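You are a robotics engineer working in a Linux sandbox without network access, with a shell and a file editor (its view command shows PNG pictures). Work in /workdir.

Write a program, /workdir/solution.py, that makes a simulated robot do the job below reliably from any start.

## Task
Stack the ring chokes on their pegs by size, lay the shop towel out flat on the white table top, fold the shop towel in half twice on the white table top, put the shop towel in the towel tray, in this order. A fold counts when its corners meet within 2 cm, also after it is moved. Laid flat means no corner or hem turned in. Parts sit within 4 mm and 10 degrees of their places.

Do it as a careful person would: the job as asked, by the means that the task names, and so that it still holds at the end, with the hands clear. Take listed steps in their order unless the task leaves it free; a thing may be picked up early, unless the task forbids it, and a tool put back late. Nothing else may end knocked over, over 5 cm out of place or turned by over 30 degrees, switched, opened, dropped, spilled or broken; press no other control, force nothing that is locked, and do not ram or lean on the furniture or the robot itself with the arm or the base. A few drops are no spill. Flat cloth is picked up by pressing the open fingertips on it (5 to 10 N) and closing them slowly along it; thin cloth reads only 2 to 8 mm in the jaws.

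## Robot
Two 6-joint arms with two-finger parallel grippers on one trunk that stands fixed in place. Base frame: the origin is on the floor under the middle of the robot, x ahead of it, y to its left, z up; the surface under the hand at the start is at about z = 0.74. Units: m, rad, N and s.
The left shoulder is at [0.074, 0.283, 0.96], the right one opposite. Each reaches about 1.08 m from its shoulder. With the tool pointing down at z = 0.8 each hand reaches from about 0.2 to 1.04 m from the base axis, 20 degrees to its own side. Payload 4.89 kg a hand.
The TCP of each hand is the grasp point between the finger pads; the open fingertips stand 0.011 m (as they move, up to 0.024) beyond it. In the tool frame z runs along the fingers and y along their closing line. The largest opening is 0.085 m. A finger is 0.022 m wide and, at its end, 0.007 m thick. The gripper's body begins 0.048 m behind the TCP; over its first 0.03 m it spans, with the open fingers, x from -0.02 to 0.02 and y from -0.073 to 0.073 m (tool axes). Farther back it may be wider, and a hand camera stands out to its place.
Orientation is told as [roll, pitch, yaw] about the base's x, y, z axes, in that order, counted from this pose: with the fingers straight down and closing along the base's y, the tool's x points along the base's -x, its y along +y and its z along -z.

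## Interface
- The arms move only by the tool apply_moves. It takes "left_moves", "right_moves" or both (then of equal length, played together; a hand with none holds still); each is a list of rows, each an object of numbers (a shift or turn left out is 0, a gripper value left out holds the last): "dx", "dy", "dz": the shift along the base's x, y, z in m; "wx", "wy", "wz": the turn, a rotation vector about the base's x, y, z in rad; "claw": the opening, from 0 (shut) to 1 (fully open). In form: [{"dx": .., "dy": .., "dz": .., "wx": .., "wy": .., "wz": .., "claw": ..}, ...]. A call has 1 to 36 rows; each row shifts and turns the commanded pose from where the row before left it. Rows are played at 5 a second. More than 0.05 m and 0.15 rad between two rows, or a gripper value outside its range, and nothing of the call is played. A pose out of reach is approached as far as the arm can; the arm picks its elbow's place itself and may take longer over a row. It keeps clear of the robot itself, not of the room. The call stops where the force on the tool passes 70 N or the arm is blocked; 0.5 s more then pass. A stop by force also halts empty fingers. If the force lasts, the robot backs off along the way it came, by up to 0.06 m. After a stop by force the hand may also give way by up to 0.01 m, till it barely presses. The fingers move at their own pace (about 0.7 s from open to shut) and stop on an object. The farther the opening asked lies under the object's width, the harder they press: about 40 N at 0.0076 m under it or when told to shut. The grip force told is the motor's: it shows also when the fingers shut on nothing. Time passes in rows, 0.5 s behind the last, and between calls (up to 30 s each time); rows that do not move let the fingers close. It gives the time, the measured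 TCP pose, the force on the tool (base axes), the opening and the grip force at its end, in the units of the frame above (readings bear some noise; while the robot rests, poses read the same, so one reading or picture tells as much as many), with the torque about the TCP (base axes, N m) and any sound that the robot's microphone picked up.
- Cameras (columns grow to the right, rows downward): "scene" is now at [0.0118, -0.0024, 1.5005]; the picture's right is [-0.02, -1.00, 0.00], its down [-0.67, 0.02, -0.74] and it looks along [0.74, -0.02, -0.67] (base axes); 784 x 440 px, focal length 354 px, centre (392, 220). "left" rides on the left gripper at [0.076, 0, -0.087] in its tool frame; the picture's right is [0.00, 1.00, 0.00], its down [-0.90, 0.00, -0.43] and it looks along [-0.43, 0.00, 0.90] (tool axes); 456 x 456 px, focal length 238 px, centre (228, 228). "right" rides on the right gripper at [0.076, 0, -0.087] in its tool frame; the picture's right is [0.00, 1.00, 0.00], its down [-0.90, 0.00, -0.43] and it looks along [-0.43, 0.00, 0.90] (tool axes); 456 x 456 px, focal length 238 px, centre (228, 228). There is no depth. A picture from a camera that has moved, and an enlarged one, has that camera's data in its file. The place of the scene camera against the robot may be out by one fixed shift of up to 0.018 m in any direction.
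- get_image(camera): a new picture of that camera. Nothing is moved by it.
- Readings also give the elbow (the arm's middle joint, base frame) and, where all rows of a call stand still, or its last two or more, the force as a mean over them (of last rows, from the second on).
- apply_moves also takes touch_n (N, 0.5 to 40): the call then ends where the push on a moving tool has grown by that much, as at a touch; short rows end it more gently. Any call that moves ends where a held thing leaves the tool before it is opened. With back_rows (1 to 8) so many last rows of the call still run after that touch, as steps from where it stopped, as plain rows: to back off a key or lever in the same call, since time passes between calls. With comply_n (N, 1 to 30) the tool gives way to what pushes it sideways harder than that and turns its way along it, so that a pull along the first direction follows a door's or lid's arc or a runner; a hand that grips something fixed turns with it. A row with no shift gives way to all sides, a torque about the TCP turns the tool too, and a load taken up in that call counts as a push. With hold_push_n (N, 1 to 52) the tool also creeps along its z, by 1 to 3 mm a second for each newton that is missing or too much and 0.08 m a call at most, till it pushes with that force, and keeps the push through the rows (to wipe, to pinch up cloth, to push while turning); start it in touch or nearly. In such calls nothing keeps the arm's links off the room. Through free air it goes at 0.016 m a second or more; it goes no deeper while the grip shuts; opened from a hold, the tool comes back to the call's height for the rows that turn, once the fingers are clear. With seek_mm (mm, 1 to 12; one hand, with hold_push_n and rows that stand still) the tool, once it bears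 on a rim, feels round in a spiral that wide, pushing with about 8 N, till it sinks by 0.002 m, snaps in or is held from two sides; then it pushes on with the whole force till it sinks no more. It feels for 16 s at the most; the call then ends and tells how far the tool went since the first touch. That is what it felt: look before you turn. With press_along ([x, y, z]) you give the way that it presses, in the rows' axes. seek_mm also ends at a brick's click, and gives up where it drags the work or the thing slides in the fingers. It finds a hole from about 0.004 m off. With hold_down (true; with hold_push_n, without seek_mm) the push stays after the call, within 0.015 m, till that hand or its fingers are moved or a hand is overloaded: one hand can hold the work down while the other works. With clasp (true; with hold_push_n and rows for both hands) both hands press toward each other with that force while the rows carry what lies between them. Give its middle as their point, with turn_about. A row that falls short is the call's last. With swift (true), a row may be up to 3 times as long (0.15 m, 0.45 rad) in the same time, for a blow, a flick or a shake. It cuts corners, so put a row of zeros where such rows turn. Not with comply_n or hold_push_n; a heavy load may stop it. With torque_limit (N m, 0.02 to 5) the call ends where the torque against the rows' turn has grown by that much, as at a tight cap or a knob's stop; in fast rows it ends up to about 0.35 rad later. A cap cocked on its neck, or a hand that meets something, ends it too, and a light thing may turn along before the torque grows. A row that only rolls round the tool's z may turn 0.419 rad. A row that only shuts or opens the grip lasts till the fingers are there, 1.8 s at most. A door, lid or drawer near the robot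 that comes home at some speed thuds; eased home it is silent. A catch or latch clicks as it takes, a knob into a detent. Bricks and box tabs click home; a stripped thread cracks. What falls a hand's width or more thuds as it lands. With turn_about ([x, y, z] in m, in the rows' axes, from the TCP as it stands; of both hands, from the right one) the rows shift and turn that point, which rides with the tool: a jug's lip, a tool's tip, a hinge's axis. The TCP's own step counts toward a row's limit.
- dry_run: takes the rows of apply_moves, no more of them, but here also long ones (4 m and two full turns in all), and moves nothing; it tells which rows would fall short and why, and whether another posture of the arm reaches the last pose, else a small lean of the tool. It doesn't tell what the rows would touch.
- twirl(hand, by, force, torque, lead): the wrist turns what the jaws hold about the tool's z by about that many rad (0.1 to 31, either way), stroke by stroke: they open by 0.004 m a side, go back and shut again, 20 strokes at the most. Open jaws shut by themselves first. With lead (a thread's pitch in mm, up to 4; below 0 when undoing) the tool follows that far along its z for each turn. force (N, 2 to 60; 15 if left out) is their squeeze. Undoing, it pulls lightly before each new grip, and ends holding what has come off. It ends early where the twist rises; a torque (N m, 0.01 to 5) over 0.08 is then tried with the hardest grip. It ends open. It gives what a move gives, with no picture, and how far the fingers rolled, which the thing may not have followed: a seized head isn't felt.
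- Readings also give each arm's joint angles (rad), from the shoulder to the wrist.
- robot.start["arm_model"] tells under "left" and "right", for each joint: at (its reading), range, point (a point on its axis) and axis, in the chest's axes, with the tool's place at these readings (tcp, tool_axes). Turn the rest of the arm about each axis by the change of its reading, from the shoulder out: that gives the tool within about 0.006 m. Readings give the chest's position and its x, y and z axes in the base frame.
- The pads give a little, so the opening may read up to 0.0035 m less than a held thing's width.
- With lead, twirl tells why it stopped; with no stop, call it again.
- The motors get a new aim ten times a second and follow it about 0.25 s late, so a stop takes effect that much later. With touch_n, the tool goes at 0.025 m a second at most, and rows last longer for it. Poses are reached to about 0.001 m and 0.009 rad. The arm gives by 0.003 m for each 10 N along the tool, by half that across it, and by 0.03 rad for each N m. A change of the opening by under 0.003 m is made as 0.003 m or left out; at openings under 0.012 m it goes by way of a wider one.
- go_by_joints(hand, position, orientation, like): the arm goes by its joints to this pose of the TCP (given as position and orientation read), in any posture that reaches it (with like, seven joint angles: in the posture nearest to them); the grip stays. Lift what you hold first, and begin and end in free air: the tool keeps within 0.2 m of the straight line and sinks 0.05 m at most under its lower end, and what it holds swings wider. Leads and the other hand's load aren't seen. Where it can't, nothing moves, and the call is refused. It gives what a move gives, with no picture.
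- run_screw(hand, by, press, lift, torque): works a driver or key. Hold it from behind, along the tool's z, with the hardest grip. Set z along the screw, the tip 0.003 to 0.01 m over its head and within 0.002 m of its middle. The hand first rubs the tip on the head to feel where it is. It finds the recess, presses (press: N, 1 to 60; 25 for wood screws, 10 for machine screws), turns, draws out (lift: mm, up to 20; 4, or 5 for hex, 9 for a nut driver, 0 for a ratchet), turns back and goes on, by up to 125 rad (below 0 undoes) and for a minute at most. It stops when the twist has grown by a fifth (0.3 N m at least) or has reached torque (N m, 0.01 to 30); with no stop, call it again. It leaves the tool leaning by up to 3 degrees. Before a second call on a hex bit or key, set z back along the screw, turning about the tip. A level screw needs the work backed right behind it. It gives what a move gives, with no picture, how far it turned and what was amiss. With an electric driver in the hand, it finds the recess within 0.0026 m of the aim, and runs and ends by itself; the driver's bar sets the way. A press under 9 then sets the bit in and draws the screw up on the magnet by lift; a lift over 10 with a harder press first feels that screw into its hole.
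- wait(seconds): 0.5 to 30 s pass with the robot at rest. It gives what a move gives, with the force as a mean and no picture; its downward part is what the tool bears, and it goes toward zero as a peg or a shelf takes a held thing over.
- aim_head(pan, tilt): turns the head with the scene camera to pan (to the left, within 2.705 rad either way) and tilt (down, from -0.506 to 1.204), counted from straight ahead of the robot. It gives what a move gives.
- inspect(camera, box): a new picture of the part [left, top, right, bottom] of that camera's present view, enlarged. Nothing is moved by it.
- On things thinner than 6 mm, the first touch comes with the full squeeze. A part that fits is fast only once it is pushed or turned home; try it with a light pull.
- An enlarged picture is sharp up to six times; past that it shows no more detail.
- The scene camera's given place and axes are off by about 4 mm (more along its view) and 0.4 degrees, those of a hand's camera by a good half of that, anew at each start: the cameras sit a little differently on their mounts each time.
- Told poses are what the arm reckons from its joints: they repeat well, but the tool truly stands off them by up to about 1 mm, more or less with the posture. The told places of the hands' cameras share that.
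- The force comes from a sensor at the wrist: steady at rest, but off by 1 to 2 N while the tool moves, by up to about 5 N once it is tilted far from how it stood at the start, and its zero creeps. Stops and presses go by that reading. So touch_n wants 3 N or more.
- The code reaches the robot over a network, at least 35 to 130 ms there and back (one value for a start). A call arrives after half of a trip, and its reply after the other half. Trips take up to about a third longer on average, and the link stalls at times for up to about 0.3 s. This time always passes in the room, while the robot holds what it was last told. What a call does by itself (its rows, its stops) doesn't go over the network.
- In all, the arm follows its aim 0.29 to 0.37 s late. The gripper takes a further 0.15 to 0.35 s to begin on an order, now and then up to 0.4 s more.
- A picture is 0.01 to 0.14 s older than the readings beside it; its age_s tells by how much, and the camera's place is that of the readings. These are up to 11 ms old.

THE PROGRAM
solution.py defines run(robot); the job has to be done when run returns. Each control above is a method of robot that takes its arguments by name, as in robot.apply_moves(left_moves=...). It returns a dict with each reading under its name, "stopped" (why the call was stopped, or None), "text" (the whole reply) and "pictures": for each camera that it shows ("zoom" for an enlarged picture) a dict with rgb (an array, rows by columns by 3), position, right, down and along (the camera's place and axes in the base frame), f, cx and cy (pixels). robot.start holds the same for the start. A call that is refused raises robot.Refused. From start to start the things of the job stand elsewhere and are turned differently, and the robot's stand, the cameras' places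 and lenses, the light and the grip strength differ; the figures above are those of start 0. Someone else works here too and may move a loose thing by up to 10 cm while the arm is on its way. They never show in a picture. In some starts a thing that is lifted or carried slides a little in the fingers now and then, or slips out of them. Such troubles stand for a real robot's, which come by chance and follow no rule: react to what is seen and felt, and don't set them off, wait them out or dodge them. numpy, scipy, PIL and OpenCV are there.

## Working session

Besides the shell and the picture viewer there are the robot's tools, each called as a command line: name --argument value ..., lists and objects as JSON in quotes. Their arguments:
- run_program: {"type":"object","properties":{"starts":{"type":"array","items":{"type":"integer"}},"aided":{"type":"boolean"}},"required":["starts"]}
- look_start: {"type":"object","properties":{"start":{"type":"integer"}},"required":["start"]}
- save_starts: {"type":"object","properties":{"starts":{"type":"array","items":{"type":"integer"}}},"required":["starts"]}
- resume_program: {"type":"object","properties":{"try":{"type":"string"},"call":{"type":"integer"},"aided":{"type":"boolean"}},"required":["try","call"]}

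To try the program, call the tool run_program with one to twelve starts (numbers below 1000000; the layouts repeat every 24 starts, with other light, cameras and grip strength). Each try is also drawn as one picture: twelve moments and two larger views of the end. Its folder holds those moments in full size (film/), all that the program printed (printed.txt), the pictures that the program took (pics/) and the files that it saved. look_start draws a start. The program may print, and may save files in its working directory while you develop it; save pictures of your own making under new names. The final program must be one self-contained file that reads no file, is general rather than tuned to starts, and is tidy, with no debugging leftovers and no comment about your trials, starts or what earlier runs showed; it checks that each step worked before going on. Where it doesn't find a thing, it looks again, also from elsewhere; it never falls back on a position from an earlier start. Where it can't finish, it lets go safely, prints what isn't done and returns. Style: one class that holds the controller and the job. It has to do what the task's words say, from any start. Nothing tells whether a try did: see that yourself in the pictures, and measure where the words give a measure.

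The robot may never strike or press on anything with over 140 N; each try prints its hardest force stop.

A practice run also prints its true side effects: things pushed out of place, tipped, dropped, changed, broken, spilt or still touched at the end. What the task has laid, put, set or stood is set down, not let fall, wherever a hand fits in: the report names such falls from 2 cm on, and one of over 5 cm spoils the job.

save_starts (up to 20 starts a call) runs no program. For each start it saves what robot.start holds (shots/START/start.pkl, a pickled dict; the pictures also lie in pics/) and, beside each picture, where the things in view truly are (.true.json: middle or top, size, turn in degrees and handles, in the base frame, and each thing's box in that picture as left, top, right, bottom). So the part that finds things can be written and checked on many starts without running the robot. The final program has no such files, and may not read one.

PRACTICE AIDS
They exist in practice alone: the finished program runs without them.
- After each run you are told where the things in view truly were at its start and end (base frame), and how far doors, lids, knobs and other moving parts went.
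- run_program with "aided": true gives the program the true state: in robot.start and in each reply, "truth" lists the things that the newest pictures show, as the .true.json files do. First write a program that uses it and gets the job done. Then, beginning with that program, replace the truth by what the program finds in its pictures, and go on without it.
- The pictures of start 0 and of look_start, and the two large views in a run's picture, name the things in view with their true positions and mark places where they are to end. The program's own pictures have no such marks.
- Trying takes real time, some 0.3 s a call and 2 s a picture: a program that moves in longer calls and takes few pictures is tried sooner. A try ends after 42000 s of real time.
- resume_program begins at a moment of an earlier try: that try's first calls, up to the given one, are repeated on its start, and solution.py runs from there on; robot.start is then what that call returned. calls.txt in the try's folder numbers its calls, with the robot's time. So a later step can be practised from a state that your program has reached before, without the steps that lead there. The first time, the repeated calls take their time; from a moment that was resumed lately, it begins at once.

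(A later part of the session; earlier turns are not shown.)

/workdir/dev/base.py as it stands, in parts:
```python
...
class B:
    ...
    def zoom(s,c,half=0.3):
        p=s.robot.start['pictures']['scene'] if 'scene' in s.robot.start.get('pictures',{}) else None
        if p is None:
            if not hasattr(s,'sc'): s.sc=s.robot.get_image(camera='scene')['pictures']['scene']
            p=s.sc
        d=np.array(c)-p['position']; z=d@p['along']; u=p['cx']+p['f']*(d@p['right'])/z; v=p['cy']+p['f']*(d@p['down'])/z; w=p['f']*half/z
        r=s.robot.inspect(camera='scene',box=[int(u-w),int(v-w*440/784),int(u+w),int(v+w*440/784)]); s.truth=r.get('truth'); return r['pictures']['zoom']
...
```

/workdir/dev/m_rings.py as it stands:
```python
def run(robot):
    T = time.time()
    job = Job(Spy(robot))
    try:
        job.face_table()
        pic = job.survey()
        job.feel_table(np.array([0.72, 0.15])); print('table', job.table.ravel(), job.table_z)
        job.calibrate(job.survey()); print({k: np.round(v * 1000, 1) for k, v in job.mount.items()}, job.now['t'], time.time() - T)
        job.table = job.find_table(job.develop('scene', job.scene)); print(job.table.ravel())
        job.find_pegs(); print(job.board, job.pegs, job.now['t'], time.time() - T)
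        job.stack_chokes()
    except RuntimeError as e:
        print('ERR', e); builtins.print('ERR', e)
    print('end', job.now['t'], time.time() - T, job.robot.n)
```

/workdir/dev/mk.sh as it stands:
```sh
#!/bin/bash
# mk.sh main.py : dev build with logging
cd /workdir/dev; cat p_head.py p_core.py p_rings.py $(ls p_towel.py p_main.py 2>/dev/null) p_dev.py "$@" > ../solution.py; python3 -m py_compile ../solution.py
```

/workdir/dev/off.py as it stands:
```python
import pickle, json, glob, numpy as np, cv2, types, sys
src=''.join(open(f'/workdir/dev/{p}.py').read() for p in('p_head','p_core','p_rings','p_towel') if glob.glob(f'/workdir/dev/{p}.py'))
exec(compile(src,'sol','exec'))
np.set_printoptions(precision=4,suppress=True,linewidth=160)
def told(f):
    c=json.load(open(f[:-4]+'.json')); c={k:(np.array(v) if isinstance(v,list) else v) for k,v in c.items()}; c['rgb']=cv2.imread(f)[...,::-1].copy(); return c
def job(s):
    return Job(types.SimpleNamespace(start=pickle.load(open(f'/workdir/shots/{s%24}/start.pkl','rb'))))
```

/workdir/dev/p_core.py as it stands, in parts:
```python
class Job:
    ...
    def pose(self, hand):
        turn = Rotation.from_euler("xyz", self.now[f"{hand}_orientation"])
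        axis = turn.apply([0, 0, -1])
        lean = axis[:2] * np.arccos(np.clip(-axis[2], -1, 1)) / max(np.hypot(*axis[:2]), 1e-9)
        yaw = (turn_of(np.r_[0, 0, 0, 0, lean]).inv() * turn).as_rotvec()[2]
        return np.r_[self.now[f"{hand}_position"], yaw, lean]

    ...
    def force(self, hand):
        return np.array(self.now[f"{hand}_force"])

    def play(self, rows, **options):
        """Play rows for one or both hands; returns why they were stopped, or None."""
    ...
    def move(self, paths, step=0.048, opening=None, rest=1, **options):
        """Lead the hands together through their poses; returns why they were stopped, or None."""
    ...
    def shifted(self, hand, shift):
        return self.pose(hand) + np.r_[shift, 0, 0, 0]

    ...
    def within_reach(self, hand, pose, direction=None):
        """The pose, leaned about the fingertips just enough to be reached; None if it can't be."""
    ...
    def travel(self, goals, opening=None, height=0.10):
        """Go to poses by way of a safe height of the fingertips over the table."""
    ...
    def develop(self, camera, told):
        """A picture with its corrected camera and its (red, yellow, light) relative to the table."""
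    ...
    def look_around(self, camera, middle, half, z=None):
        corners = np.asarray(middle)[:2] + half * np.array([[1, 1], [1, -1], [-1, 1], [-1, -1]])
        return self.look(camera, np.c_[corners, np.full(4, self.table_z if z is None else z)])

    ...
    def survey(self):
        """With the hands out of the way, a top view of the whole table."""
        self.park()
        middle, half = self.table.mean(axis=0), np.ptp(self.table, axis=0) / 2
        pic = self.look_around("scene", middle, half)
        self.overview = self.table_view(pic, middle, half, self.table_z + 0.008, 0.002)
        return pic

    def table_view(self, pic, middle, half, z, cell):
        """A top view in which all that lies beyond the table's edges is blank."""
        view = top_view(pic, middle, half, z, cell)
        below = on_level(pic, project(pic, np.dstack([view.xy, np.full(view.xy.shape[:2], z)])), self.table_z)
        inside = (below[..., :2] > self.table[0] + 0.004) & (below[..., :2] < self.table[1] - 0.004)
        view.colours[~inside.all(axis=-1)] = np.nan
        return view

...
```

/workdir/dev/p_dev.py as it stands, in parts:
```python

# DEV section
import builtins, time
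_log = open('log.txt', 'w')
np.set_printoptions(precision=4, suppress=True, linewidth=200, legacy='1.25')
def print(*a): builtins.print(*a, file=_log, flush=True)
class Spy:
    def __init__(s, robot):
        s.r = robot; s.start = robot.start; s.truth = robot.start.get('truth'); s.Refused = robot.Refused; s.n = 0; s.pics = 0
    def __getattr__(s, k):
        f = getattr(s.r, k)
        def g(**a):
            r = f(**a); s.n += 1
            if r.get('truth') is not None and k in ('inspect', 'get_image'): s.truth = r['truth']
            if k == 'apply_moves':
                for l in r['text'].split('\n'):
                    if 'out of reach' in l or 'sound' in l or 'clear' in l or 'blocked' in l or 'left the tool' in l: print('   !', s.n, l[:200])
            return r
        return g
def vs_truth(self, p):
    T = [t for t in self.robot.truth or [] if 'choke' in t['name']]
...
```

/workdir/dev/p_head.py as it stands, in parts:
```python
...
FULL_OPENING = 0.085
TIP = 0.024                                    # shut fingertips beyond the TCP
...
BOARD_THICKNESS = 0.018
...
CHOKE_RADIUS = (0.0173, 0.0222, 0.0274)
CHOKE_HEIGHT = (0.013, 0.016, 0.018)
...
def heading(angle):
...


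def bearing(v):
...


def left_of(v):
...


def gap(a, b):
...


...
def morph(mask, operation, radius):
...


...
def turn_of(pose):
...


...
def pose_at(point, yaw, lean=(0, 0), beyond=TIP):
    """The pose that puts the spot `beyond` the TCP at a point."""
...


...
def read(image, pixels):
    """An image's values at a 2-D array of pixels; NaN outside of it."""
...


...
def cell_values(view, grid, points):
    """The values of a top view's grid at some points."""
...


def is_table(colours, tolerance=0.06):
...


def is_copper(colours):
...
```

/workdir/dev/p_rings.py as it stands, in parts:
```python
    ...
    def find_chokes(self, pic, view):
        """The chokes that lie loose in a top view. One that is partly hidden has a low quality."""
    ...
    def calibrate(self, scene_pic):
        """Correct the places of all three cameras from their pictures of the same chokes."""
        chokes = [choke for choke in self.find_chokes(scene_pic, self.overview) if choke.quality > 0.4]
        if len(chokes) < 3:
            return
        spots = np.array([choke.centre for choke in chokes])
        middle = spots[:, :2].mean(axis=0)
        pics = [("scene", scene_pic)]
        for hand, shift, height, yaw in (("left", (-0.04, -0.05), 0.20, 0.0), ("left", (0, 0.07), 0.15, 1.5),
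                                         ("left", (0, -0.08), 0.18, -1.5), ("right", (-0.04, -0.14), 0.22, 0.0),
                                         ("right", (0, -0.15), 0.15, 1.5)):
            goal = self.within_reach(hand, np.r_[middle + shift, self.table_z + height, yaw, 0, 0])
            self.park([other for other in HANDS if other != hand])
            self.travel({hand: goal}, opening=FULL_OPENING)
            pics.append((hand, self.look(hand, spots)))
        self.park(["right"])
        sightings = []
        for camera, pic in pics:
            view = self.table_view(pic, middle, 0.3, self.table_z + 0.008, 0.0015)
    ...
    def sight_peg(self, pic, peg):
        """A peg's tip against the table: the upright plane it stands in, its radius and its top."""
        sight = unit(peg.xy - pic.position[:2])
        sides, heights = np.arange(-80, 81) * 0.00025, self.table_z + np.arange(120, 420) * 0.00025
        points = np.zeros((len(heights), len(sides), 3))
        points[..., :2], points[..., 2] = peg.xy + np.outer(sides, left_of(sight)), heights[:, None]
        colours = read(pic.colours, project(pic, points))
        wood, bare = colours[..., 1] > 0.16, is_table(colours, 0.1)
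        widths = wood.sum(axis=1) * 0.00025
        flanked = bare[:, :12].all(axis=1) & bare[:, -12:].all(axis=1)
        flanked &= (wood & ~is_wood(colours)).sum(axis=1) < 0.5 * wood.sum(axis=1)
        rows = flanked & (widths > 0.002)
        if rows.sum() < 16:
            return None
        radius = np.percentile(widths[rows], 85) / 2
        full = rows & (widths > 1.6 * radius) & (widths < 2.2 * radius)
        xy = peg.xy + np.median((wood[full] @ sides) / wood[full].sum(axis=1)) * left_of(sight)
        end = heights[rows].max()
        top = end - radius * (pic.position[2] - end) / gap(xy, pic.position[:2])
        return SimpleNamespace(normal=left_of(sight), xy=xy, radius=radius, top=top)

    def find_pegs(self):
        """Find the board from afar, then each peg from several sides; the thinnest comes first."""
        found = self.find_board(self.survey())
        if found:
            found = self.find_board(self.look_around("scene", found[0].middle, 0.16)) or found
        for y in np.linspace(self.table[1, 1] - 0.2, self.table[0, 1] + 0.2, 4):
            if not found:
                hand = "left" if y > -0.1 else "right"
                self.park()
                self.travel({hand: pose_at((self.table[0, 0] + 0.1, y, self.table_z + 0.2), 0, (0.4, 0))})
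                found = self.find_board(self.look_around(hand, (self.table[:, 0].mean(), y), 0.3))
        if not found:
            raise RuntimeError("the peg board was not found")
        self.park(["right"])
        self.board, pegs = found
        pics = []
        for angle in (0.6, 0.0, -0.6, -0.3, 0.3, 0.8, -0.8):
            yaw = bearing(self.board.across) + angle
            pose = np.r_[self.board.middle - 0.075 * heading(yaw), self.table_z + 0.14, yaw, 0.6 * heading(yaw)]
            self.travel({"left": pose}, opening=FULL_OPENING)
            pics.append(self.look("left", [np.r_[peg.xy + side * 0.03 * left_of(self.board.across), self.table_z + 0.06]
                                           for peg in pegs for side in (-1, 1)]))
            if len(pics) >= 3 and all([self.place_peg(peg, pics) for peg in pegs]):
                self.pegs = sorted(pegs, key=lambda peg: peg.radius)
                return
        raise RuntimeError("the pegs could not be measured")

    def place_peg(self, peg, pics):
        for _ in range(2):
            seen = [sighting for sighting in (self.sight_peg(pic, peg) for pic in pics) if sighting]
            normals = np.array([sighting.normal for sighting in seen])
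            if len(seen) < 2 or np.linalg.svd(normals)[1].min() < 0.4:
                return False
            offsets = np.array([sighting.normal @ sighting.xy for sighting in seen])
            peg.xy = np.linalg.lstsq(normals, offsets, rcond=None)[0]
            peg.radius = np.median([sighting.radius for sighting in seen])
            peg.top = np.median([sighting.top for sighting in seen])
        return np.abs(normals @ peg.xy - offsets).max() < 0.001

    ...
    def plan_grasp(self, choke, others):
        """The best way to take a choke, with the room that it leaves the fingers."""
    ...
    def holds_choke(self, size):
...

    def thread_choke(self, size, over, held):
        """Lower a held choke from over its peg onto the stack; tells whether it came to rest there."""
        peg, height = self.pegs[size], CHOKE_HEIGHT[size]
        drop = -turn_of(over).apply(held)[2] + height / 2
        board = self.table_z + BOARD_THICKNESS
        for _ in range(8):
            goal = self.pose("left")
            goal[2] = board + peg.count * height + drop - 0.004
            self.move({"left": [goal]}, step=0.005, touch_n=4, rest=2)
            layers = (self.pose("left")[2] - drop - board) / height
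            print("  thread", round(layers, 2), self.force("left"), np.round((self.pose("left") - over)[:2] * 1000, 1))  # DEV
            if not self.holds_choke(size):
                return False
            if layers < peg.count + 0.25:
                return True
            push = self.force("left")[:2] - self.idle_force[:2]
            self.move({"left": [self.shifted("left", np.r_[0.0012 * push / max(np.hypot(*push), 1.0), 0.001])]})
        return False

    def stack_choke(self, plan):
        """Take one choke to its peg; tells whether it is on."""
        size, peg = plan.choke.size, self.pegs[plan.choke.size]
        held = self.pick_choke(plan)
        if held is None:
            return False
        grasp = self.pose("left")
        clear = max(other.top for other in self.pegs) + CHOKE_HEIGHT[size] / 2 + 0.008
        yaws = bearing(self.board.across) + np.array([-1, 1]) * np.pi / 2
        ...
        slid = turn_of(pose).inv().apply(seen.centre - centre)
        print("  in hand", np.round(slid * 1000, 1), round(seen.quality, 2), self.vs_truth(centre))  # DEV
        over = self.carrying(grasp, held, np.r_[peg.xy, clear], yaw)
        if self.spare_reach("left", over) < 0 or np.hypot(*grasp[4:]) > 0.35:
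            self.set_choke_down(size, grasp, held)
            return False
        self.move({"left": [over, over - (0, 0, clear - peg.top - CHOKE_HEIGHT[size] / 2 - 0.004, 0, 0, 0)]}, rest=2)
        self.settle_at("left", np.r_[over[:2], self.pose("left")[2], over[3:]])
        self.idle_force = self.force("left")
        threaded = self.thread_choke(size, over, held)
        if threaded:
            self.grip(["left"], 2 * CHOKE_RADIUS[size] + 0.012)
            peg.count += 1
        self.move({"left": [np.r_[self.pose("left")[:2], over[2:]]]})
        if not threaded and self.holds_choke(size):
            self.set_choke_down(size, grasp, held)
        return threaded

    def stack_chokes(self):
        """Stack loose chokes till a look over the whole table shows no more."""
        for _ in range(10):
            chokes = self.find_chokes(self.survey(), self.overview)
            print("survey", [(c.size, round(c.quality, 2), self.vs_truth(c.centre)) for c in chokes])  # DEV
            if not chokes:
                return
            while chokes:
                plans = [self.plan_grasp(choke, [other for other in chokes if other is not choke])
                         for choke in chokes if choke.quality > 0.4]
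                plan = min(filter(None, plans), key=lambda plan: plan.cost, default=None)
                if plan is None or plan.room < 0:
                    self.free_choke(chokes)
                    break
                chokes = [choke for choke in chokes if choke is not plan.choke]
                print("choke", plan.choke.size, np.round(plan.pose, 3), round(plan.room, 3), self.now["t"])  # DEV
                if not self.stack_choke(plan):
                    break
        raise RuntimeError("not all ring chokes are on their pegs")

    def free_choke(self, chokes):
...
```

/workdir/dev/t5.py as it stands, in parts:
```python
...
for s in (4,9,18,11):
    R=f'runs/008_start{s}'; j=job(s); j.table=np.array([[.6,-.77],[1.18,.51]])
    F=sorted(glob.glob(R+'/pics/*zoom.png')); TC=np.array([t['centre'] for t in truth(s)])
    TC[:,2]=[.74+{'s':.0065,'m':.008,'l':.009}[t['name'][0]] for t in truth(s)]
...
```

```bash
cd /workdir && cat > dev/t6.py <<'E'
from off import *
M={4:([-1.6,1.1,-5.3,3.8,-0.8,5.1],[-1.8,1.,-4.7,3.6,1.1,-2.4]),9:([-3.8,-0.5,2.9,1.,-5.9,1.1],[-3.5,-2.2,2.8,7.,-2.9,-2.5]),18:([0.3,0,1.5,7.9,0.6,-4.8],[.5,1.2,.1,5.1,-.6,-.3])}
for s in (4,9,18):
  R=f'runs/008_start{s}'; j=job(s); j.table=np.array([[.6,-.77],[1.18,.51]])
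  F=sorted(glob.glob(R+'/pics/*zoom.png'))
  for m in M[s]:
    j.mount['left']=np.array(m)/1000
    for f in F[2:5]: j.develop('left',told(f))
    pics=[j.develop('left',told(f)) for f in F[-7:]]
    for xy in([.92,.179],[.92,.239],[.92,.309]):
        peg=SimpleNamespace(xy=np.array(xy)); S=[j.sight_peg(p,peg) for p in pics]
        print(s,[q and (round(q.normal@(q.xy-xy)*1000,1),round(q.radius*1000,1),round(q.top*1000)) for q in S].__repr__().replace('np.float64',''))
E
python3 dev/t6.py
```

```text
4 [((0.4), (3.8), 800), ((-0.2), (3.8), 801), ((2.8), (7.3), 799), ((-1.9), (8.8), 798), ((0.1), (3.8), 800), None, ((5.2), (7.8), 786)]
4 [((1.0), (5.8), 807), ((0.1), (5.8), 809), ((-0.4), (5.8), 809), ((0.0), (5.8), 809), ((0.6), (5.8), 809), ((0.9), (5.8), 808), ((0.0), (5.9), 809)]
4 [((-1.1), (12.9), 775), ((0.9), (9.4), 814), ((0.1), (9.2), 814), ((0.6), (9.2), 814), ((1.1), (11.1), 814), None, ((0.4), (9.4), 814)]
4 [((0.1), (3.8), 800), ((-0.7), (3.8), 800), ((2.2), (7.5), 799), ((-2.2), (9.0), 797), ((-0.4), (3.8), 800), None, ((4.2), (7.1), 792)]
4 [((0.4), (5.8), 807), ((-0.4), (5.8), 809), ((-1.0), (5.8), 809), ((-0.6), (5.8), 809), ((0.1), (5.9), 809), ((0.3), (5.8), 808), ((-0.6), (5.8), 809)]
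4 [None, ((0.1), (9.6), 814), ((-0.5), (9.1), 814), ((-0.1), (9.2), 814), ((0.4), (11.4), 814), None, ((-0.1), (9.2), 814)]
9 [((0.5), (3.6), 800), ((0.1), (3.5), 801), ((3.4), (7.3), 798), ((-2.4), (8.4), 798), ((0.1), (3.5), 800), None, None]
9 [((0.9), (5.5), 809), ((0.2), (5.6), 809), ((-0.2), (5.5), 809), ((-0.1), (5.5), 809), ((0.4), (5.6), 809), ((1.0), (5.6), 809), ((-0.2), (5.6), 809)]
9 [None, ((0.6), (9.1), 814), ((-0.1), (9.0), 814), ((0.1), (9.0), 814), ((0.9), (9.1), 805), None, ((-0.2), (9.2), 803)]
9 [((0.2), (3.6), 799), ((-0.4), (3.5), 800), ((2.6), (7.2), 798), ((-2.7), (8.4), 798), ((-0.2), (3.6), 799), None, None]
9 [((0.5), (5.6), 808), ((-0.1), (5.5), 808), ((-0.6), (5.5), 808), ((-0.5), (5.5), 808), ((0.1), (5.5), 808), ((0.6), (5.8), 808), ((-0.5), (5.6), 809)]
9 [None, ((0.4), (9.1), 814), ((-0.3), (9.1), 813), ((-0.1), (9.0), 814), ((0.5), (9.3), 802), None, ((-0.3), (9.1), 802)]
18 [((-1.0), (3.9), 799), ((-0.5), (3.9), 799), ((2.8), (7.4), 798), ((-2.0), (8.5), 797), ((-0.9), (3.9), 799), None, None]
18 [((-1.4), (5.8), 808), ((-1.0), (5.8), 808), ((-0.9), (5.9), 808), ((-1.1), (5.9), 808), ((-1.2), (5.9), 808), ((-1.3), (5.8), 808), ((-0.6), (5.8), 809)]
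18 [((-1.9), (10.8), 779), ((-1.4), (9.2), 814), ((-1.6), (9.2), 814), ((-1.5), (9.2), 814), ((-1.5), (10.1), 804), None, ((-1.1), (9.2), 814)]
18 [((-1.0), (3.9), 800), ((-0.2), (3.9), 800), ((2.6), (7.2), 799), ((-1.6), (8.7), 798), ((-0.8), (3.9), 800), None, None]
18 [((-1.0), (5.9), 809), ((-0.6), (5.8), 809), ((-0.5), (5.9), 809), ((-0.6), (5.9), 809), ((-0.7), (5.9), 809), ((-0.9), (5.8), 808), ((-0.1), (5.8), 809)]
18 [((-0.9), (10.5), 785), ((-0.6), (9.2), 814), ((-0.9), (9.2), 815), ((-0.8), (9.4), 814), ((-0.7), (9.5), 810), None, ((-0.4), (9.2), 814)]
```

```bash
cd /workdir && python3 - <<'E'
s=open('dev/p_rings.py').read()
a=s.index("        flanked &= (wood & ~is_wood"); b=s.index("    def find_pegs")
s=s[:a]+'''        rows = flanked & (widths > 0.002) & ~is_copper(colours).any(axis=1)
        if rows.sum() < 24 or not bare[np.flatnonzero(rows).max():][8:16].all():
            return None
        end = heights[rows].max()
        radius = np.median(widths[rows & (heights > end - 0.02)]) / 2
        full = rows & (np.abs(widths / 2 - radius) < 0.0005)
        if full.sum() < 12:
            return None
        xy = peg.xy + np.median((wood[full] @ sides) / wood[full].sum(axis=1)) * left_of(sight)
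        top = end - radius * (pic.position[2] - end) / gap(xy, pic.position[:2])
        return SimpleNamespace(normal=left_of(sight), xy=xy, radius=radius, top=top)

'''+s[b:]
s=s.replace("""if len(seen) < 2 or np.linalg.svd(normals)[1].min() < 0.4:""","""if len(seen) < 3 or np.linalg.svd(normals)[1].min() < 0.4:""")
s=s.replace("return np.abs(normals @ peg.xy - offsets).max() < 0.001","return np.median(np.abs(normals @ peg.xy - offsets)) < 0.001")
s=s.replace('''(("left", (-0.04, -0.05), 0.20, 0.0), ("left", (0, 0.07), 0.15, 1.5),
                                         ("left", (0, -0.08), 0.18, -1.5), ("right", (-0.04, -0.14), 0.22, 0.0),
                                         ("right", (0, -0.15), 0.15, 1.5)):''','''(("left", (-0.08, 0.0), 0.20, 0.0), ("left", (0, 0.12), 0.18, -1.5),
                                         ("left", (0.03, 0.03), 0.11, 1.5), ("left", (0, -0.1), 0.16, 1.5),
                                         ("right", (-0.06, -0.12), 0.20, 0.0), ("right", (0, -0.12), 0.15, 1.5)):''')
a=s.index("    def thread_choke"); b=s.index("    def stack_choke(")
s=s[:a]+'''    def thread_choke(self, size, over, held):
        """Lower a held choke from over its peg onto the stack; tells whether it came to rest there."""
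        peg, height = self.pegs[size], CHOKE_HEIGHT[size]
        seat = self.table_z + BOARD_THICKNESS + (peg.count + 0.5) * height - turn_of(over).apply(held)[2]
        for attempt in range(3):
            if attempt:
                self.play({"left": [{}, {}]}, hold_push_n=6, seek_mm=4, press_along=[0, 0, -1])
                print("  seek", self.now["text"].split(chr(10))[0][:250], self.now["stopped"], self.pose("left")[2] - seat)  # DEV
            if self.pose("left")[2] > seat + 0.001:
                self.move({"left": [self.shifted("left", (0, 0, seat - 0.004 - self.pose("left")[2]))]},
                          step=0.005, touch_n=4)
            print("  thread", np.round((self.pose("left")[2] - seat) * 1000, 1), self.force("left"), np.round((self.pose("left") - over)[:2] * 1000, 1))  # DEV
            if not self.holds_choke(size):
                return False
            if self.pose("left")[2] < seat + 0.003:
                peg.xy = peg.xy + np.clip((self.pose("left") - over)[:2] / 2, -0.001, 0.001)
                return True
        return False

'''+s[b:]
s=s.replace("""        self.idle_force = self.force("left")\n""","")
open('dev/p_rings.py','w').write(s)
E
python3 dev/t6.py | awk 'NR%6>=1 && NR%6<=3'; python3 - <<'E'
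import cv2,glob
ims=[]
for s in (23,1):
    f=sorted(glob.glob(f'/workdir/runs/007_start{s}/pics/*zoom.png'))[0]; im=cv2.imread(f); ims.append(cv2.resize(im[80:340,200:560],None,fx=2.2,fy=2.2,interpolation=cv2.INTER_CUBIC))
cv2.imwrite('/workdir/dev/v.png',cv2.hconcat(ims))
E
```

```text
4 [((0.4), (3.8), 800), ((-0.2), (3.6), 801), ((-0.5), (3.6), 801), ((-0.2), (3.6), 801), ((0.1), (3.8), 800), None, None]
4 [None, ((0.1), (5.8), 809), ((-0.4), (5.6), 809), ((0.0), (5.8), 809), ((0.6), (5.8), 809), None, None]
4 [None, ((0.9), (9.0), 814), ((0.1), (9.2), 814), None, ((1.1), (9.1), 815), None, ((0.5), (9.2), 814)]
9 [((0.5), (3.6), 800), ((0.1), (3.5), 801), None, ((-0.1), (3.3), 801), ((0.1), (3.5), 800), None, None]
9 [((0.9), (5.5), 809), ((0.2), (5.5), 809), ((-0.2), (5.4), 809), ((-0.1), (5.4), 809), ((0.4), (5.5), 809), ((1.0), (5.5), 809), ((-0.2), (5.5), 809)]
9 [None, ((0.6), (9.0), 814), ((-0.1), (9.0), 814), ((0.1), (9.0), 814), None, None, None]
18 [((-1.0), (3.8), 799), ((-0.5), (3.9), 799), ((-0.6), (3.8), 800), ((-0.6), (3.8), 799), ((-0.8), (3.8), 799), None, None]
18 [((-1.4), (5.8), 808), ((-1.0), (5.6), 808), ((-0.9), (5.8), 808), ((-1.1), (5.8), 808), ((-1.2), (5.9), 808), None, None]
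18 [None, ((-1.4), (9.1), 814), ((-1.6), (9.2), 814), ((-1.5), (9.1), 814), None, None, ((-1.1), (9.1), 814)]
```

View /workdir/dev/v.png

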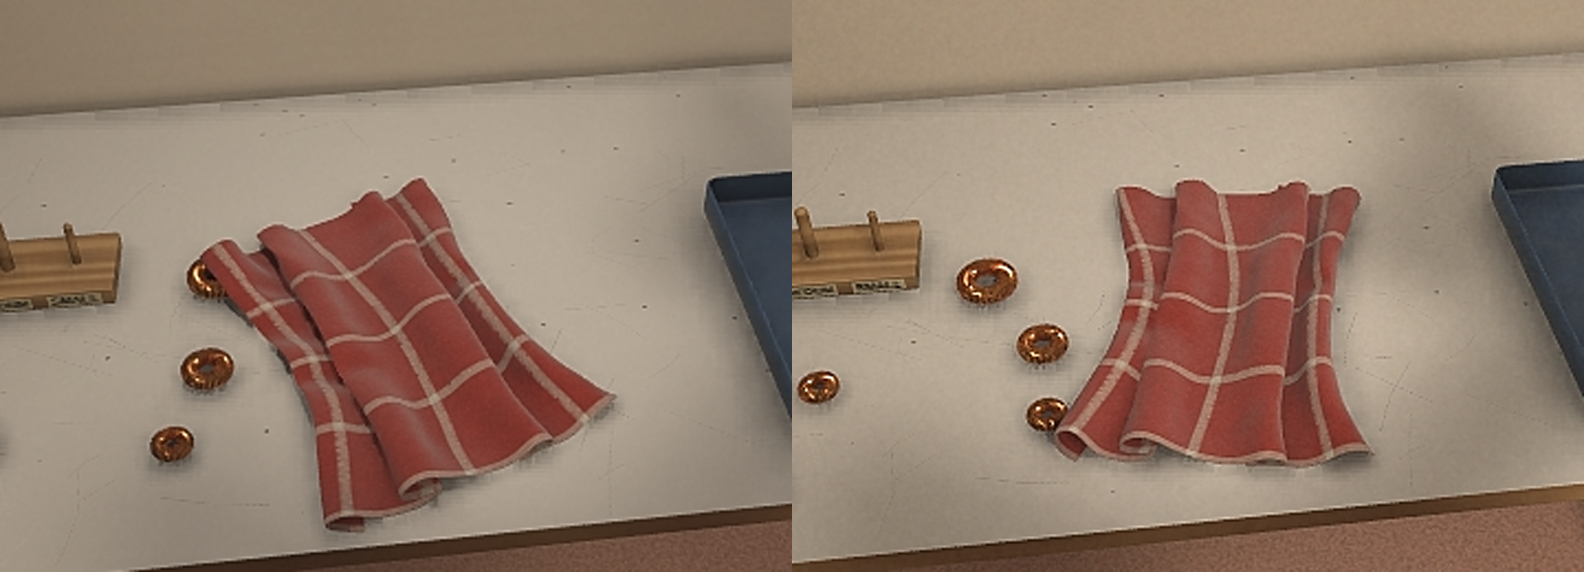

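```bash
cd /workdir && python3 - <<'E'
s=open('dev/p_rings.py').read()
a=s.index("    def stack_chokes(")
s=s[:a]+'''    def free_choke(self, choke):
        """Press on a choke that is hemmed in or partly covered and slide it into the open."""
        view, spot = self.overview, choke.centre[:2]
        own = np.linalg.norm(view.xy - spot, axis=-1) < CHOKE_RADIUS[choke.size] + 0.012
        bare = is_table(view.colours, 0.1) | (own & morph(is_copper(view.colours), cv2.MORPH_DILATE, 3))
        room = ndimage.distance_transform_edt(morph(bare, cv2.MORPH_CLOSE, 2))
        way = max(heading(np.arange(0, 2 * np.pi, np.pi / 8)).T,
                  key=lambda way: cell_values(view, room, spot + np.outer((0.015, 0.03, 0.05), way)).sum())
        yaw = (bearing(way) + np.pi) % np.pi - np.pi / 2
        print("free", spot, way)  # DEV
        self.travel({"left": self.within_reach("left", pose_at(np.r_[spot, self.table_z + 0.035], yaw))}, opening=0)
        self.move({"left": [self.shifted("left", (0, 0, -0.03))]}, step=0.004, touch_n=4)
        if self.pose("left")[2] - TIP > self.table_z + 0.006:
            self.move({"left": [self.shifted("left", np.r_[0.05 * way, 0])]}, step=0.006, hold_push_n=4)

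    def loose_chokes(self):
        """The chokes off the pegs, as the head sees them or else a hand that looks behind the stacks."""
        chokes = self.find_chokes(self.survey(), self.overview)
        if chokes:
            return chokes
        behind = self.board.middle + 0.08 * self.board.across
        self.travel({"left": self.within_reach("left", np.r_[behind, self.table_z + 0.2, 0, 0, 0])},
                    opening=FULL_OPENING)
        pic = self.look_around("left", behind, 0.16)
        return self.find_chokes(pic, self.table_view(pic, behind, 0.16, self.table_z + 0.008, 0.002))

    def stack_chokes(self):
        """Stack loose chokes till no more are seen; those that the stacks would hide go first."""
        for _ in range(12):
            chokes = self.loose_chokes()
            print("survey", [(c.size, round(c.quality, 2), self.vs_truth(c.centre)) for c in chokes])  # DEV
            if not chokes:
                return
            while chokes:
                plans = [self.plan_grasp(choke, [other for other in chokes if other is not choke])
                         for choke in chokes if choke.quality > 0.4]
                plans = [plan for plan in plans if plan and plan.room > 0]
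                if not plans:
                    self.free_choke(chokes[0])
                    break
                plan = min(plans, key=lambda plan: plan.cost - 0.05 * plan.pose[:2] @ self.board.across)
                chokes = [choke for choke in chokes if choke is not plan.choke]
                print("choke", plan.choke.size, np.round(plan.pose, 3), round(plan.room, 3), self.now["t"])  # DEV
                if not self.stack_choke(plan):
                    break
        raise RuntimeError("not all ring chokes are on their pegs")

'''
open('dev/p_rings.py','w').write(s)
E
dev/mk.sh m_rings.py
ls runs runs/006_*/pics | head -70; nproc
```

```text
runs:
003_start0
004_start0
005_start12
005_start3
005_start6
006_start10
006_start12
006_start16
006_start3
006_start6
006_start8
007_start1
007_start18
007_start23
007_start4
007_start9
008_start11
008_start18
008_start4
008_start9

runs/006_start10/pics:
000_left.json
000_left.png
000_right.json
000_right.png
000_scene.json
000_scene.png
007_zoom.json
007_zoom.png
014_zoom.json
014_zoom.png
021_zoom.json
021_zoom.png
028_zoom.json
028_zoom.png
038_zoom.json
038_zoom.png
045_zoom.json
045_zoom.png
051_zoom.json
051_zoom.png

runs/006_start12/pics:
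000_left.json
000_left.png
000_right.json
000_right.png
000_scene.json
000_scene.png
007_zoom.json
007_zoom.png
014_zoom.json
014_zoom.png
021_zoom.json
021_zoom.png
029_zoom.json
029_zoom.png
040_zoom.json
040_zoom.png
046_zoom.json
046_zoom.png
052_zoom.json
052_zoom.png

runs/006_start16/pics:
000_left.json
000_left.png
000_right.json
2
```

run_program --starts '[4,23,1,18,15,31,50,53]' --aided true

```text
start 4: the program ran to its end; ended at 355 s after 202 calls; force stops 0; side effects: none; picture: runs/009_start4/film.png
truly, at the start (base frame, m): large ring choke middle [0.645, 0.464, 0.749], turned -91.0 degrees; large ring choke middle [0.804, 0.404, 0.749], turned 80.0 degrees; large ring choke middle [0.718, 0.059, 0.749], turned -81.0 degrees; medium ring choke middle [0.73, 0.287, 0.748], turned -63.0 degrees; medium ring choke middle [0.845, 0.065, 0.748], turned -87.0 degrees; medium ring choke middle [1.008, 0.353, 0.748], turned 151.0 degrees; small ring choke middle [0.792, 0.152, 0.746], turned -79.0 degrees; small ring choke middle [0.828, 0.323, 0.746], turned 46.0 degrees; small ring choke middle [0.776, 0.222, 0.746], turned -97.0 degrees; shop towel middle [0.836, -0.093, 0.746], its own corners [[0.644, -0.02, 0.741], [0.707, -0.248, 0.741], [1.028, -0.18, 0.741], [0.975, 0.033, 0.741]], 46% lying open; white table top top [0.89, -0.13, 0.74], turned -90.0 degrees; towel tray top [0.795, -0.535, 0.744], turned -90.0 degrees; towel tray middle [0.795, -0.535, 0.757], turned -90.0 degrees
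truly, at the end (base frame, m): large ring choke middle [0.92, 0.309, 0.802], turned -92.0 degrees; large ring choke middle [0.919, 0.309, 0.767], turned 88.0 degrees; large ring choke middle [0.919, 0.308, 0.784], turned -82.0 degrees; medium ring choke middle [0.92, 0.239, 0.781], turned -62.0 degrees; medium ring choke middle [0.919, 0.238, 0.766], turned -91.0 degrees; medium ring choke middle [0.919, 0.239, 0.797], turned 70.0 degrees; small ring choke middle [0.92, 0.178, 0.777], turned -81.0 degrees; small ring choke middle [0.919, 0.179, 0.764], turned 90.0 degrees; small ring choke middle [0.92, 0.179, 0.789], turned -98.0 degrees; shop towel middle [0.836, -0.093, 0.746], its own corners [[0.644, -0.02, 0.741], [0.707, -0.248, 0.741], [1.028, -0.18, 0.741], [0.975, 0.033, 0.741]], 46% lying open; white table top top [0.89, -0.13, 0.74], turned -90.0 degrees; towel tray top [0.795, -0.535, 0.744], turned -90.0 degrees; towel tray middle [0.795, -0.535, 0.757], turned -90.0 degrees

start 23: the program ran to its end; ended at 298 s after 164 calls; force stops 0; side effects: none; picture: runs/009_start23/film.png
truly, at the start (base frame, m): large ring choke middle [0.703, 0.489, 0.749], turned -166.0 degrees; large ring choke middle [0.723, 0.301, 0.749], turned -103.0 degrees; large ring choke middle [0.897, 0.106, 0.749], turned -62.0 degrees; medium ring choke middle [0.647, 0.312, 0.748], turned 90.0 degrees; medium ring choke middle [0.781, 0.112, 0.748], turned -71.0 degrees; medium ring choke middle [0.863, 0.433, 0.748], turned -146.0 degrees; small ring choke middle [0.703, 0.138, 0.746], turned 145.0 degrees; small ring choke middle [0.789, 0.416, 0.746], turned -131.0 degrees; small ring choke middle [0.798, 0.318, 0.746], turned 24.0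 degrees; shop towel middle [0.806, -0.041, 0.747], its own corners [[0.603, -0.006, 0.741], [0.714, -0.22, 0.741], [1.012, -0.089, 0.742], [0.928, 0.098, 0.758]], 46% lying open; white table top top [0.89, -0.08, 0.74], turned -90.0 degrees; towel tray top [0.795, -0.485, 0.744], turned -90.0 degrees
truly, at the end (base frame, m): large ring choke middle [0.921, 0.359, 0.784], turned -162.0 degrees; large ring choke middle [0.92, 0.358, 0.767], turned -126.0 degrees; large ring choke middle [0.897, 0.106, 0.749], turned -62.0 degrees; medium ring choke middle [0.919, 0.289, 0.797], turned 90.0 degrees; medium ring choke middle [0.92, 0.289, 0.781], turned -70.0 degrees; medium ring choke middle [0.919, 0.289, 0.766], turned -146.0 degrees; small ring choke middle [0.919, 0.23, 0.789], turned 145.0 degrees; small ring choke middle [0.92, 0.23, 0.777], turned -126.0 degrees; small ring choke middle [0.92, 0.229, 0.764], turned 17.0 degrees; shop towel middle [0.805, -0.039, 0.748], its own corners [[0.602, -0.007, 0.741], [0.714, -0.22, 0.741], [1.012, -0.089, 0.742], [0.912, 0.118, 0.758]], 48% lying open; white table top top [0.89, -0.08, 0.74], turned -90.0 degrees; towel tray top [0.795, -0.485, 0.744], turned -90.0 degrees; towel tray middle [0.795, -0.485, 0.757], turned -90.0 degrees

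start 1: the program ran to its end; ended at 323 s after 195 calls; force stops 0; side effects: none; picture: runs/009_start1/film.png
truly, at the start (base frame, m): large ring choke middle [0.63, 0.366, 0.749], turned -155.0 degrees; large ring choke middle [0.758, 0.3, 0.749], turned -113.0 degrees; large ring choke middle [0.874, 0.083, 0.749], turned 127.0 degrees; medium ring choke middle [0.66, 0.263, 0.748], turned 169.0 degrees; medium ring choke middle [0.788, 0.036, 0.748], turned -74.0 degrees; medium ring choke middle [0.912, 0.418, 0.748], turned 142.0 degrees; small ring choke middle [0.708, 0.035, 0.746], turned -167.0 degrees; small ring choke middle [0.785, 0.432, 0.746], turned 108.0 degrees; small ring choke middle [0.762, 0.222, 0.746], turned -146.0 degrees; shop towel middle [0.813, -0.123, 0.747], its own corners [[0.66, 0.015, 0.741], [0.637, -0.218, 0.741], [0.959, -0.277, 0.741], [0.988, -0.056, 0.741]], 45% lying open; white table top top [0.89, -0.13, 0.74], turned -90.0 degrees; towel tray top [0.795, -0.535, 0.744], turned -90.0 degrees
truly, at the end (base frame, m): large ring choke middle [0.921, 0.31, 0.802], turned -164.0 degrees; large ring choke middle [0.92, 0.309, 0.784], turned -114.0 degrees; large ring choke middle [0.919, 0.309, 0.767], turned 125.0 degrees; medium ring choke middle [0.921, 0.24, 0.797], turned 167.0 degrees; medium ring choke middle [0.92, 0.24, 0.781], turned -75.0 degrees; medium ring choke middle [0.921, 0.239, 0.766], turned 139.0 degrees; small ring choke middle [0.921, 0.179, 0.789], turned -166.0 degrees; small ring choke middle [0.921, 0.179, 0.764], turned 107.0 degrees; small ring choke middle [0.921, 0.179, 0.777], turned -146.0 degrees; shop towel middle [0.813, -0.123, 0.747], its own corners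 [[0.66, 0.015, 0.741], [0.637, -0.218, 0.741], [0.959, -0.277, 0.741], [0.988, -0.056, 0.741]], 45% lying open; white table top top [0.89, -0.13, 0.74], turned -90.0 degrees; towel tray top [0.795, -0.535, 0.744], turned -90.0 degrees; towel tray middle [0.795, -0.535, 0.757], turned -90.0 degrees

start 18: the program ran to its end; ended at 300 s after 169 calls; force stops 0; side effects: none; picture: runs/009_start18/film.png
truly, at the start (base frame, m): large ring choke middle [0.746, 0.45, 0.749], turned -136.0 degrees; large ring choke middle [0.657, 0.201, 0.749], turned 10.0 degrees; large ring choke middle [0.842, 0.153, 0.749], turned 131.0 degrees; medium ring choke middle [0.642, 0.297, 0.748], turned -137.0 degrees; medium ring choke middle [0.824, 0.065, 0.748], turned 116.0 degrees; medium ring choke middle [0.733, 0.228, 0.748], turned -178.0 degrees; small ring choke middle [0.651, 0.132, 0.746], turned -169.0 degrees; small ring choke middle [0.721, 0.297, 0.746], turned -65.0 degrees; small ring choke middle [0.83, 0.306, 0.746], turned -179.0 degrees; shop towel middle [0.862, -0.11, 0.746], its own corners [[0.669, -0.04, 0.741], [0.735, -0.266, 0.741], [1.055, -0.192, 0.741], [0.998, 0.017, 0.741]], 46% lying open; white table top top [0.89, -0.13, 0.74], turned -90.0 degrees; towel tray top [0.795, -0.535, 0.744], turned -90.0 degrees; towel tray middle [0.795, -0.535, 0.757], turned -90.0 degrees
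truly, at the end (base frame, m): large ring choke middle [0.921, 0.309, 0.784], turned -136.0 degrees; large ring choke middle [0.92, 0.309, 0.802], turned 9.0 degrees; large ring choke middle [0.921, 0.309, 0.767], turned -163.0 degrees; medium ring choke middle [0.919, 0.239, 0.797], turned -130.0 degrees; medium ring choke middle [0.92, 0.239, 0.766], turned 116.0 degrees; medium ring choke middle [0.919, 0.239, 0.781], turned -166.0 degrees; small ring choke middle [0.921, 0.18, 0.789], turned -169.0 degrees; small ring choke middle [0.921, 0.179, 0.777], turned -66.0 degrees; small ring choke middle [0.92, 0.178, 0.764], turned -121.0 degrees; shop towel middle [0.862, -0.11, 0.746], its own corners [[0.669, -0.04, 0.741], [0.735, -0.266, 0.741], [1.055, -0.192, 0.741], [0.998, 0.017, 0.741]], 46% lying open; white table top top [0.89, -0.13, 0.74], turned -90.0 degrees; towel tray top [0.795, -0.535, 0.744], turned -90.0 degrees; towel tray middle [0.795, -0.535, 0.757], turned -90.0 degrees

start 15: the program ran to its end; ended at 73 s after 39 calls; force stops 0; side effects: none; picture: runs/009_start15/film.png
truly, at the start (base frame, m): large ring choke middle [0.63, 0.386, 0.749], turned 142.0 degrees; large ring choke middle [0.733, 0.307, 0.749], turned -81.0 degrees; large ring choke middle [0.849, 0.12, 0.749], turned 40.0 degrees; medium ring choke middle [0.659, 0.205, 0.748], turned -84.0 degrees; medium ring choke middle [0.739, 0.163, 0.748], turned -3.0 degrees; medium ring choke middle [0.821, 0.431, 0.748], turned 166.0 degrees; small ring choke middle [0.752, 0.222, 0.746], turned -163.0 degrees; small ring choke middle [0.812, 0.333, 0.746], turned 66.0 degrees; small ring choke middle [0.83, 0.228, 0.746], turned -131.0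 degrees; shop towel middle [0.82, -0.121, 0.746], its own corners [[0.638, -0.027, 0.741], [0.675, -0.26, 0.741], [1.002, -0.222, 0.741], [0.972, -0.012, 0.741]], 45% lying open; white table top top [0.89, -0.08, 0.74], turned -90.0 degrees; towel tray top [0.795, -0.485, 0.744], turned -90.0 degrees
truly, at the end (base frame, m): large ring choke middle [0.63, 0.386, 0.749], turned 142.0 degrees; large ring choke middle [0.733, 0.307, 0.749], turned -81.0 degrees; large ring choke middle [0.849, 0.12, 0.749], turned 40.0 degrees; medium ring choke middle [0.659, 0.205, 0.748], turned -84.0 degrees; medium ring choke middle [0.739, 0.163, 0.748], turned -3.0 degrees; medium ring choke middle [0.821, 0.431, 0.748], turned 166.0 degrees; small ring choke middle [0.752, 0.222, 0.746], turned -163.0 degrees; small ring choke middle [0.812, 0.333, 0.746], turned 66.0 degrees; small ring choke middle [0.83, 0.228, 0.746], turned -131.0 degrees; shop towel middle [0.82, -0.121, 0.746], its own corners [[0.638, -0.027, 0.741], [0.675, -0.26, 0.741], [1.002, -0.222, 0.741], [0.972, -0.012, 0.741]], 45% lying open; white table top top [0.89, -0.08, 0.74], turned -90.0 degrees; towel tray top [0.795, -0.485, 0.744], turned -90.0 degrees; towel tray middle [0.795, -0.485, 0.757], turned -90.0 degrees
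ERR the pegs could not be measured

start 31: the program ran to its end; ended at 320 s after 179 calls; force stops 0; side effects: none; picture: runs/009_start31/film.png
truly, at the start (base frame, m): large ring choke middle [0.656, 0.341, 0.749], turned -97.0 degrees; large ring choke middle [0.825, 0.204, 0.749], turned -165.0 degrees; large ring choke middle [0.836, 0.093, 0.749], turned 21.0 degrees; medium ring choke middle [0.66, 0.259, 0.748], turned 176.0 degrees; medium ring choke middle [0.677, 0.019, 0.748], turned -119.0 degrees; medium ring choke middle [0.886, 0.408, 0.748], turned -111.0 degrees; small ring choke middle [0.665, 0.131, 0.746], turned -150.0 degrees; small ring choke middle [0.736, 0.322, 0.746], turned -117.0 degrees; small ring choke middle [0.829, 0.316, 0.746], turned 40.0 degrees; shop towel middle [0.796, -0.106, 0.746], its own corners [[0.601, -0.043, 0.741], [0.675, -0.267, 0.741], [0.992, -0.183, 0.741], [0.928, 0.026, 0.741]], 46% lying open; white table top top [0.89, -0.13, 0.74], turned -90.0 degrees; towel tray top [0.795, -0.535, 0.744], turned -90.0 degrees; towel tray middle [0.795, -0.535, 0.757], turned -90.0 degrees
truly, at the end (base frame, m): large ring choke middle [0.919, 0.309, 0.802], turned -94.0 degrees; large ring choke middle [0.92, 0.309, 0.767], turned -108.0 degrees; large ring choke middle [0.92, 0.308, 0.784], turned 18.0 degrees; medium ring choke middle [0.919, 0.238, 0.797], turned 176.0 degrees; medium ring choke middle [0.92, 0.238, 0.781], turned -119.0 degrees; medium ring choke middle [0.92, 0.238, 0.766], turned -100.0 degrees; small ring choke middle [0.92, 0.178, 0.789], turned -155.0 degrees; small ring choke middle [0.92, 0.178, 0.777], turned -118.0 degrees; small ring choke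 middle [0.92, 0.179, 0.764], turned 99.0 degrees; shop towel middle [0.796, -0.106, 0.746], its own corners [[0.601, -0.043, 0.741], [0.675, -0.267, 0.741], [0.992, -0.183, 0.741], [0.928, 0.026, 0.741]], 46% lying open; white table top top [0.89, -0.13, 0.74], turned -90.0 degrees; towel tray top [0.795, -0.535, 0.744], turned -90.0 degrees; towel tray middle [0.795, -0.535, 0.757], turned -90.0 degrees

start 50: the program ran to its end; ended at 277 s after 167 calls; force stops 0; side effects: none; picture: runs/009_start50/film.png
truly, at the start (base frame, m): large ring choke middle [0.67, 0.418, 0.749], turned -149.0 degrees; large ring choke middle [0.725, 0.254, 0.749], turned -30.0 degrees; large ring choke middle [0.836, 0.14, 0.749], turned -113.0 degrees; medium ring choke middle [0.663, 0.341, 0.748], turned 97.0 degrees; medium ring choke middle [0.78, 0.046, 0.748], turned -114.0 degrees; medium ring choke middle [0.827, 0.349, 0.748], turned 35.0 degrees; small ring choke middle [0.633, 0.065, 0.746], turned -54.0 degrees; small ring choke middle [0.818, 0.426, 0.746], turned 112.0 degrees; small ring choke middle [0.76, 0.177, 0.746], turned -42.0 degrees; shop towel middle [0.798, -0.127, 0.746], its own corners [[0.622, -0.022, 0.741], [0.644, -0.256, 0.741], [0.972, -0.247, 0.742], [0.957, -0.028, 0.741]], 45% lying open; white table top top [0.89, -0.13, 0.74], turned -90.0 degrees; towel tray top [0.795, -0.535, 0.744], turned -90.0 degrees
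truly, at the end (base frame, m): large ring choke middle [0.92, 0.31, 0.802], turned -149.0 degrees; large ring choke middle [0.919, 0.309, 0.784], turned -30.0 degrees; large ring choke middle [0.92, 0.309, 0.767], turned -73.0 degrees; medium ring choke middle [0.92, 0.239, 0.797], turned 96.0 degrees; medium ring choke middle [0.92, 0.239, 0.781], turned -115.0 degrees; medium ring choke middle [0.92, 0.24, 0.766], turned 6.0 degrees; small ring choke middle [0.92, 0.178, 0.789], turned -54.0 degrees; small ring choke middle [0.921, 0.178, 0.764], turned 112.0 degrees; small ring choke middle [0.92, 0.178, 0.777], turned -43.0 degrees; shop towel middle [0.798, -0.127, 0.746], its own corners [[0.622, -0.022, 0.741], [0.644, -0.256, 0.741], [0.972, -0.247, 0.742], [0.957, -0.028, 0.741]], 45% lying open; white table top top [0.89, -0.13, 0.74], turned -90.0 degrees; towel tray top [0.795, -0.535, 0.744], turned -90.0 degrees; towel tray middle [0.795, -0.535, 0.757], turned -90.0 degrees

start 53: the program ran to its end; ended at 327 s after 196 calls; force stops 0; side effects: none; picture: runs/009_start53/film.png
truly, at the start (base frame, m): large ring choke middle [0.659, 0.383, 0.749], turned -88.0 degrees; large ring choke middle [0.747, 0.268, 0.749], turned -85.0 degrees; large ring choke middle [0.819, 0.127, 0.749], turned -131.0 degrees; medium ring choke middle [0.65, 0.274, 0.748], turned -107.0 degrees; medium ring choke middle [0.723, 0.09, 0.748], turned 102.0 degrees; medium ring choke middle [0.829, 0.376, 0.748], turned 36.0 degrees; small ring choke middle [0.647, 0.165, 0.746], turned 93.0 degrees; small ring choke middle [0.753, 0.394, 0.746], turned 5.0 degrees; small ring choke middle [0.844, 0.305, 0.746], turned -35.0 degrees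; shop towel middle [0.848, -0.108, 0.747], its own corners [[0.674, 0.0, 0.741], [0.693, -0.236, 0.741], [1.019, -0.232, 0.743], [1.008, -0.011, 0.741]], 45% lying open; white table top top [0.89, -0.13, 0.74], turned -90.0 degrees; towel tray top [0.795, -0.535, 0.744], turned -90.0 degrees; towel tray middle [0.795, -0.535, 0.757], turned -90.0 degrees
truly, at the end (base frame, m): large ring choke middle [0.92, 0.31, 0.802], turned -89.0 degrees; large ring choke middle [0.921, 0.309, 0.784], turned -86.0 degrees; large ring choke middle [0.92, 0.31, 0.767], turned -122.0 degrees; medium ring choke middle [0.921, 0.24, 0.797], turned -106.0 degrees; medium ring choke middle [0.921, 0.239, 0.781], turned 102.0 degrees; medium ring choke middle [0.921, 0.239, 0.766], turned 36.0 degrees; small ring choke middle [0.92, 0.179, 0.789], turned 88.0 degrees; small ring choke middle [0.92, 0.179, 0.777], turned 5.0 degrees; small ring choke middle [0.92, 0.178, 0.764], turned 46.0 degrees; shop towel middle [0.848, -0.108, 0.747], its own corners [[0.674, 0.0, 0.741], [0.693, -0.236, 0.741], [1.019, -0.232, 0.743], [1.008, -0.011, 0.741]], 45% lying open; white table top top [0.89, -0.13, 0.74], turned -90.0 degrees; towel tray top [0.795, -0.535, 0.744], turned -90.0 degrees; towel tray middle [0.795, -0.535, 0.757], turned -90.0 degrees
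```

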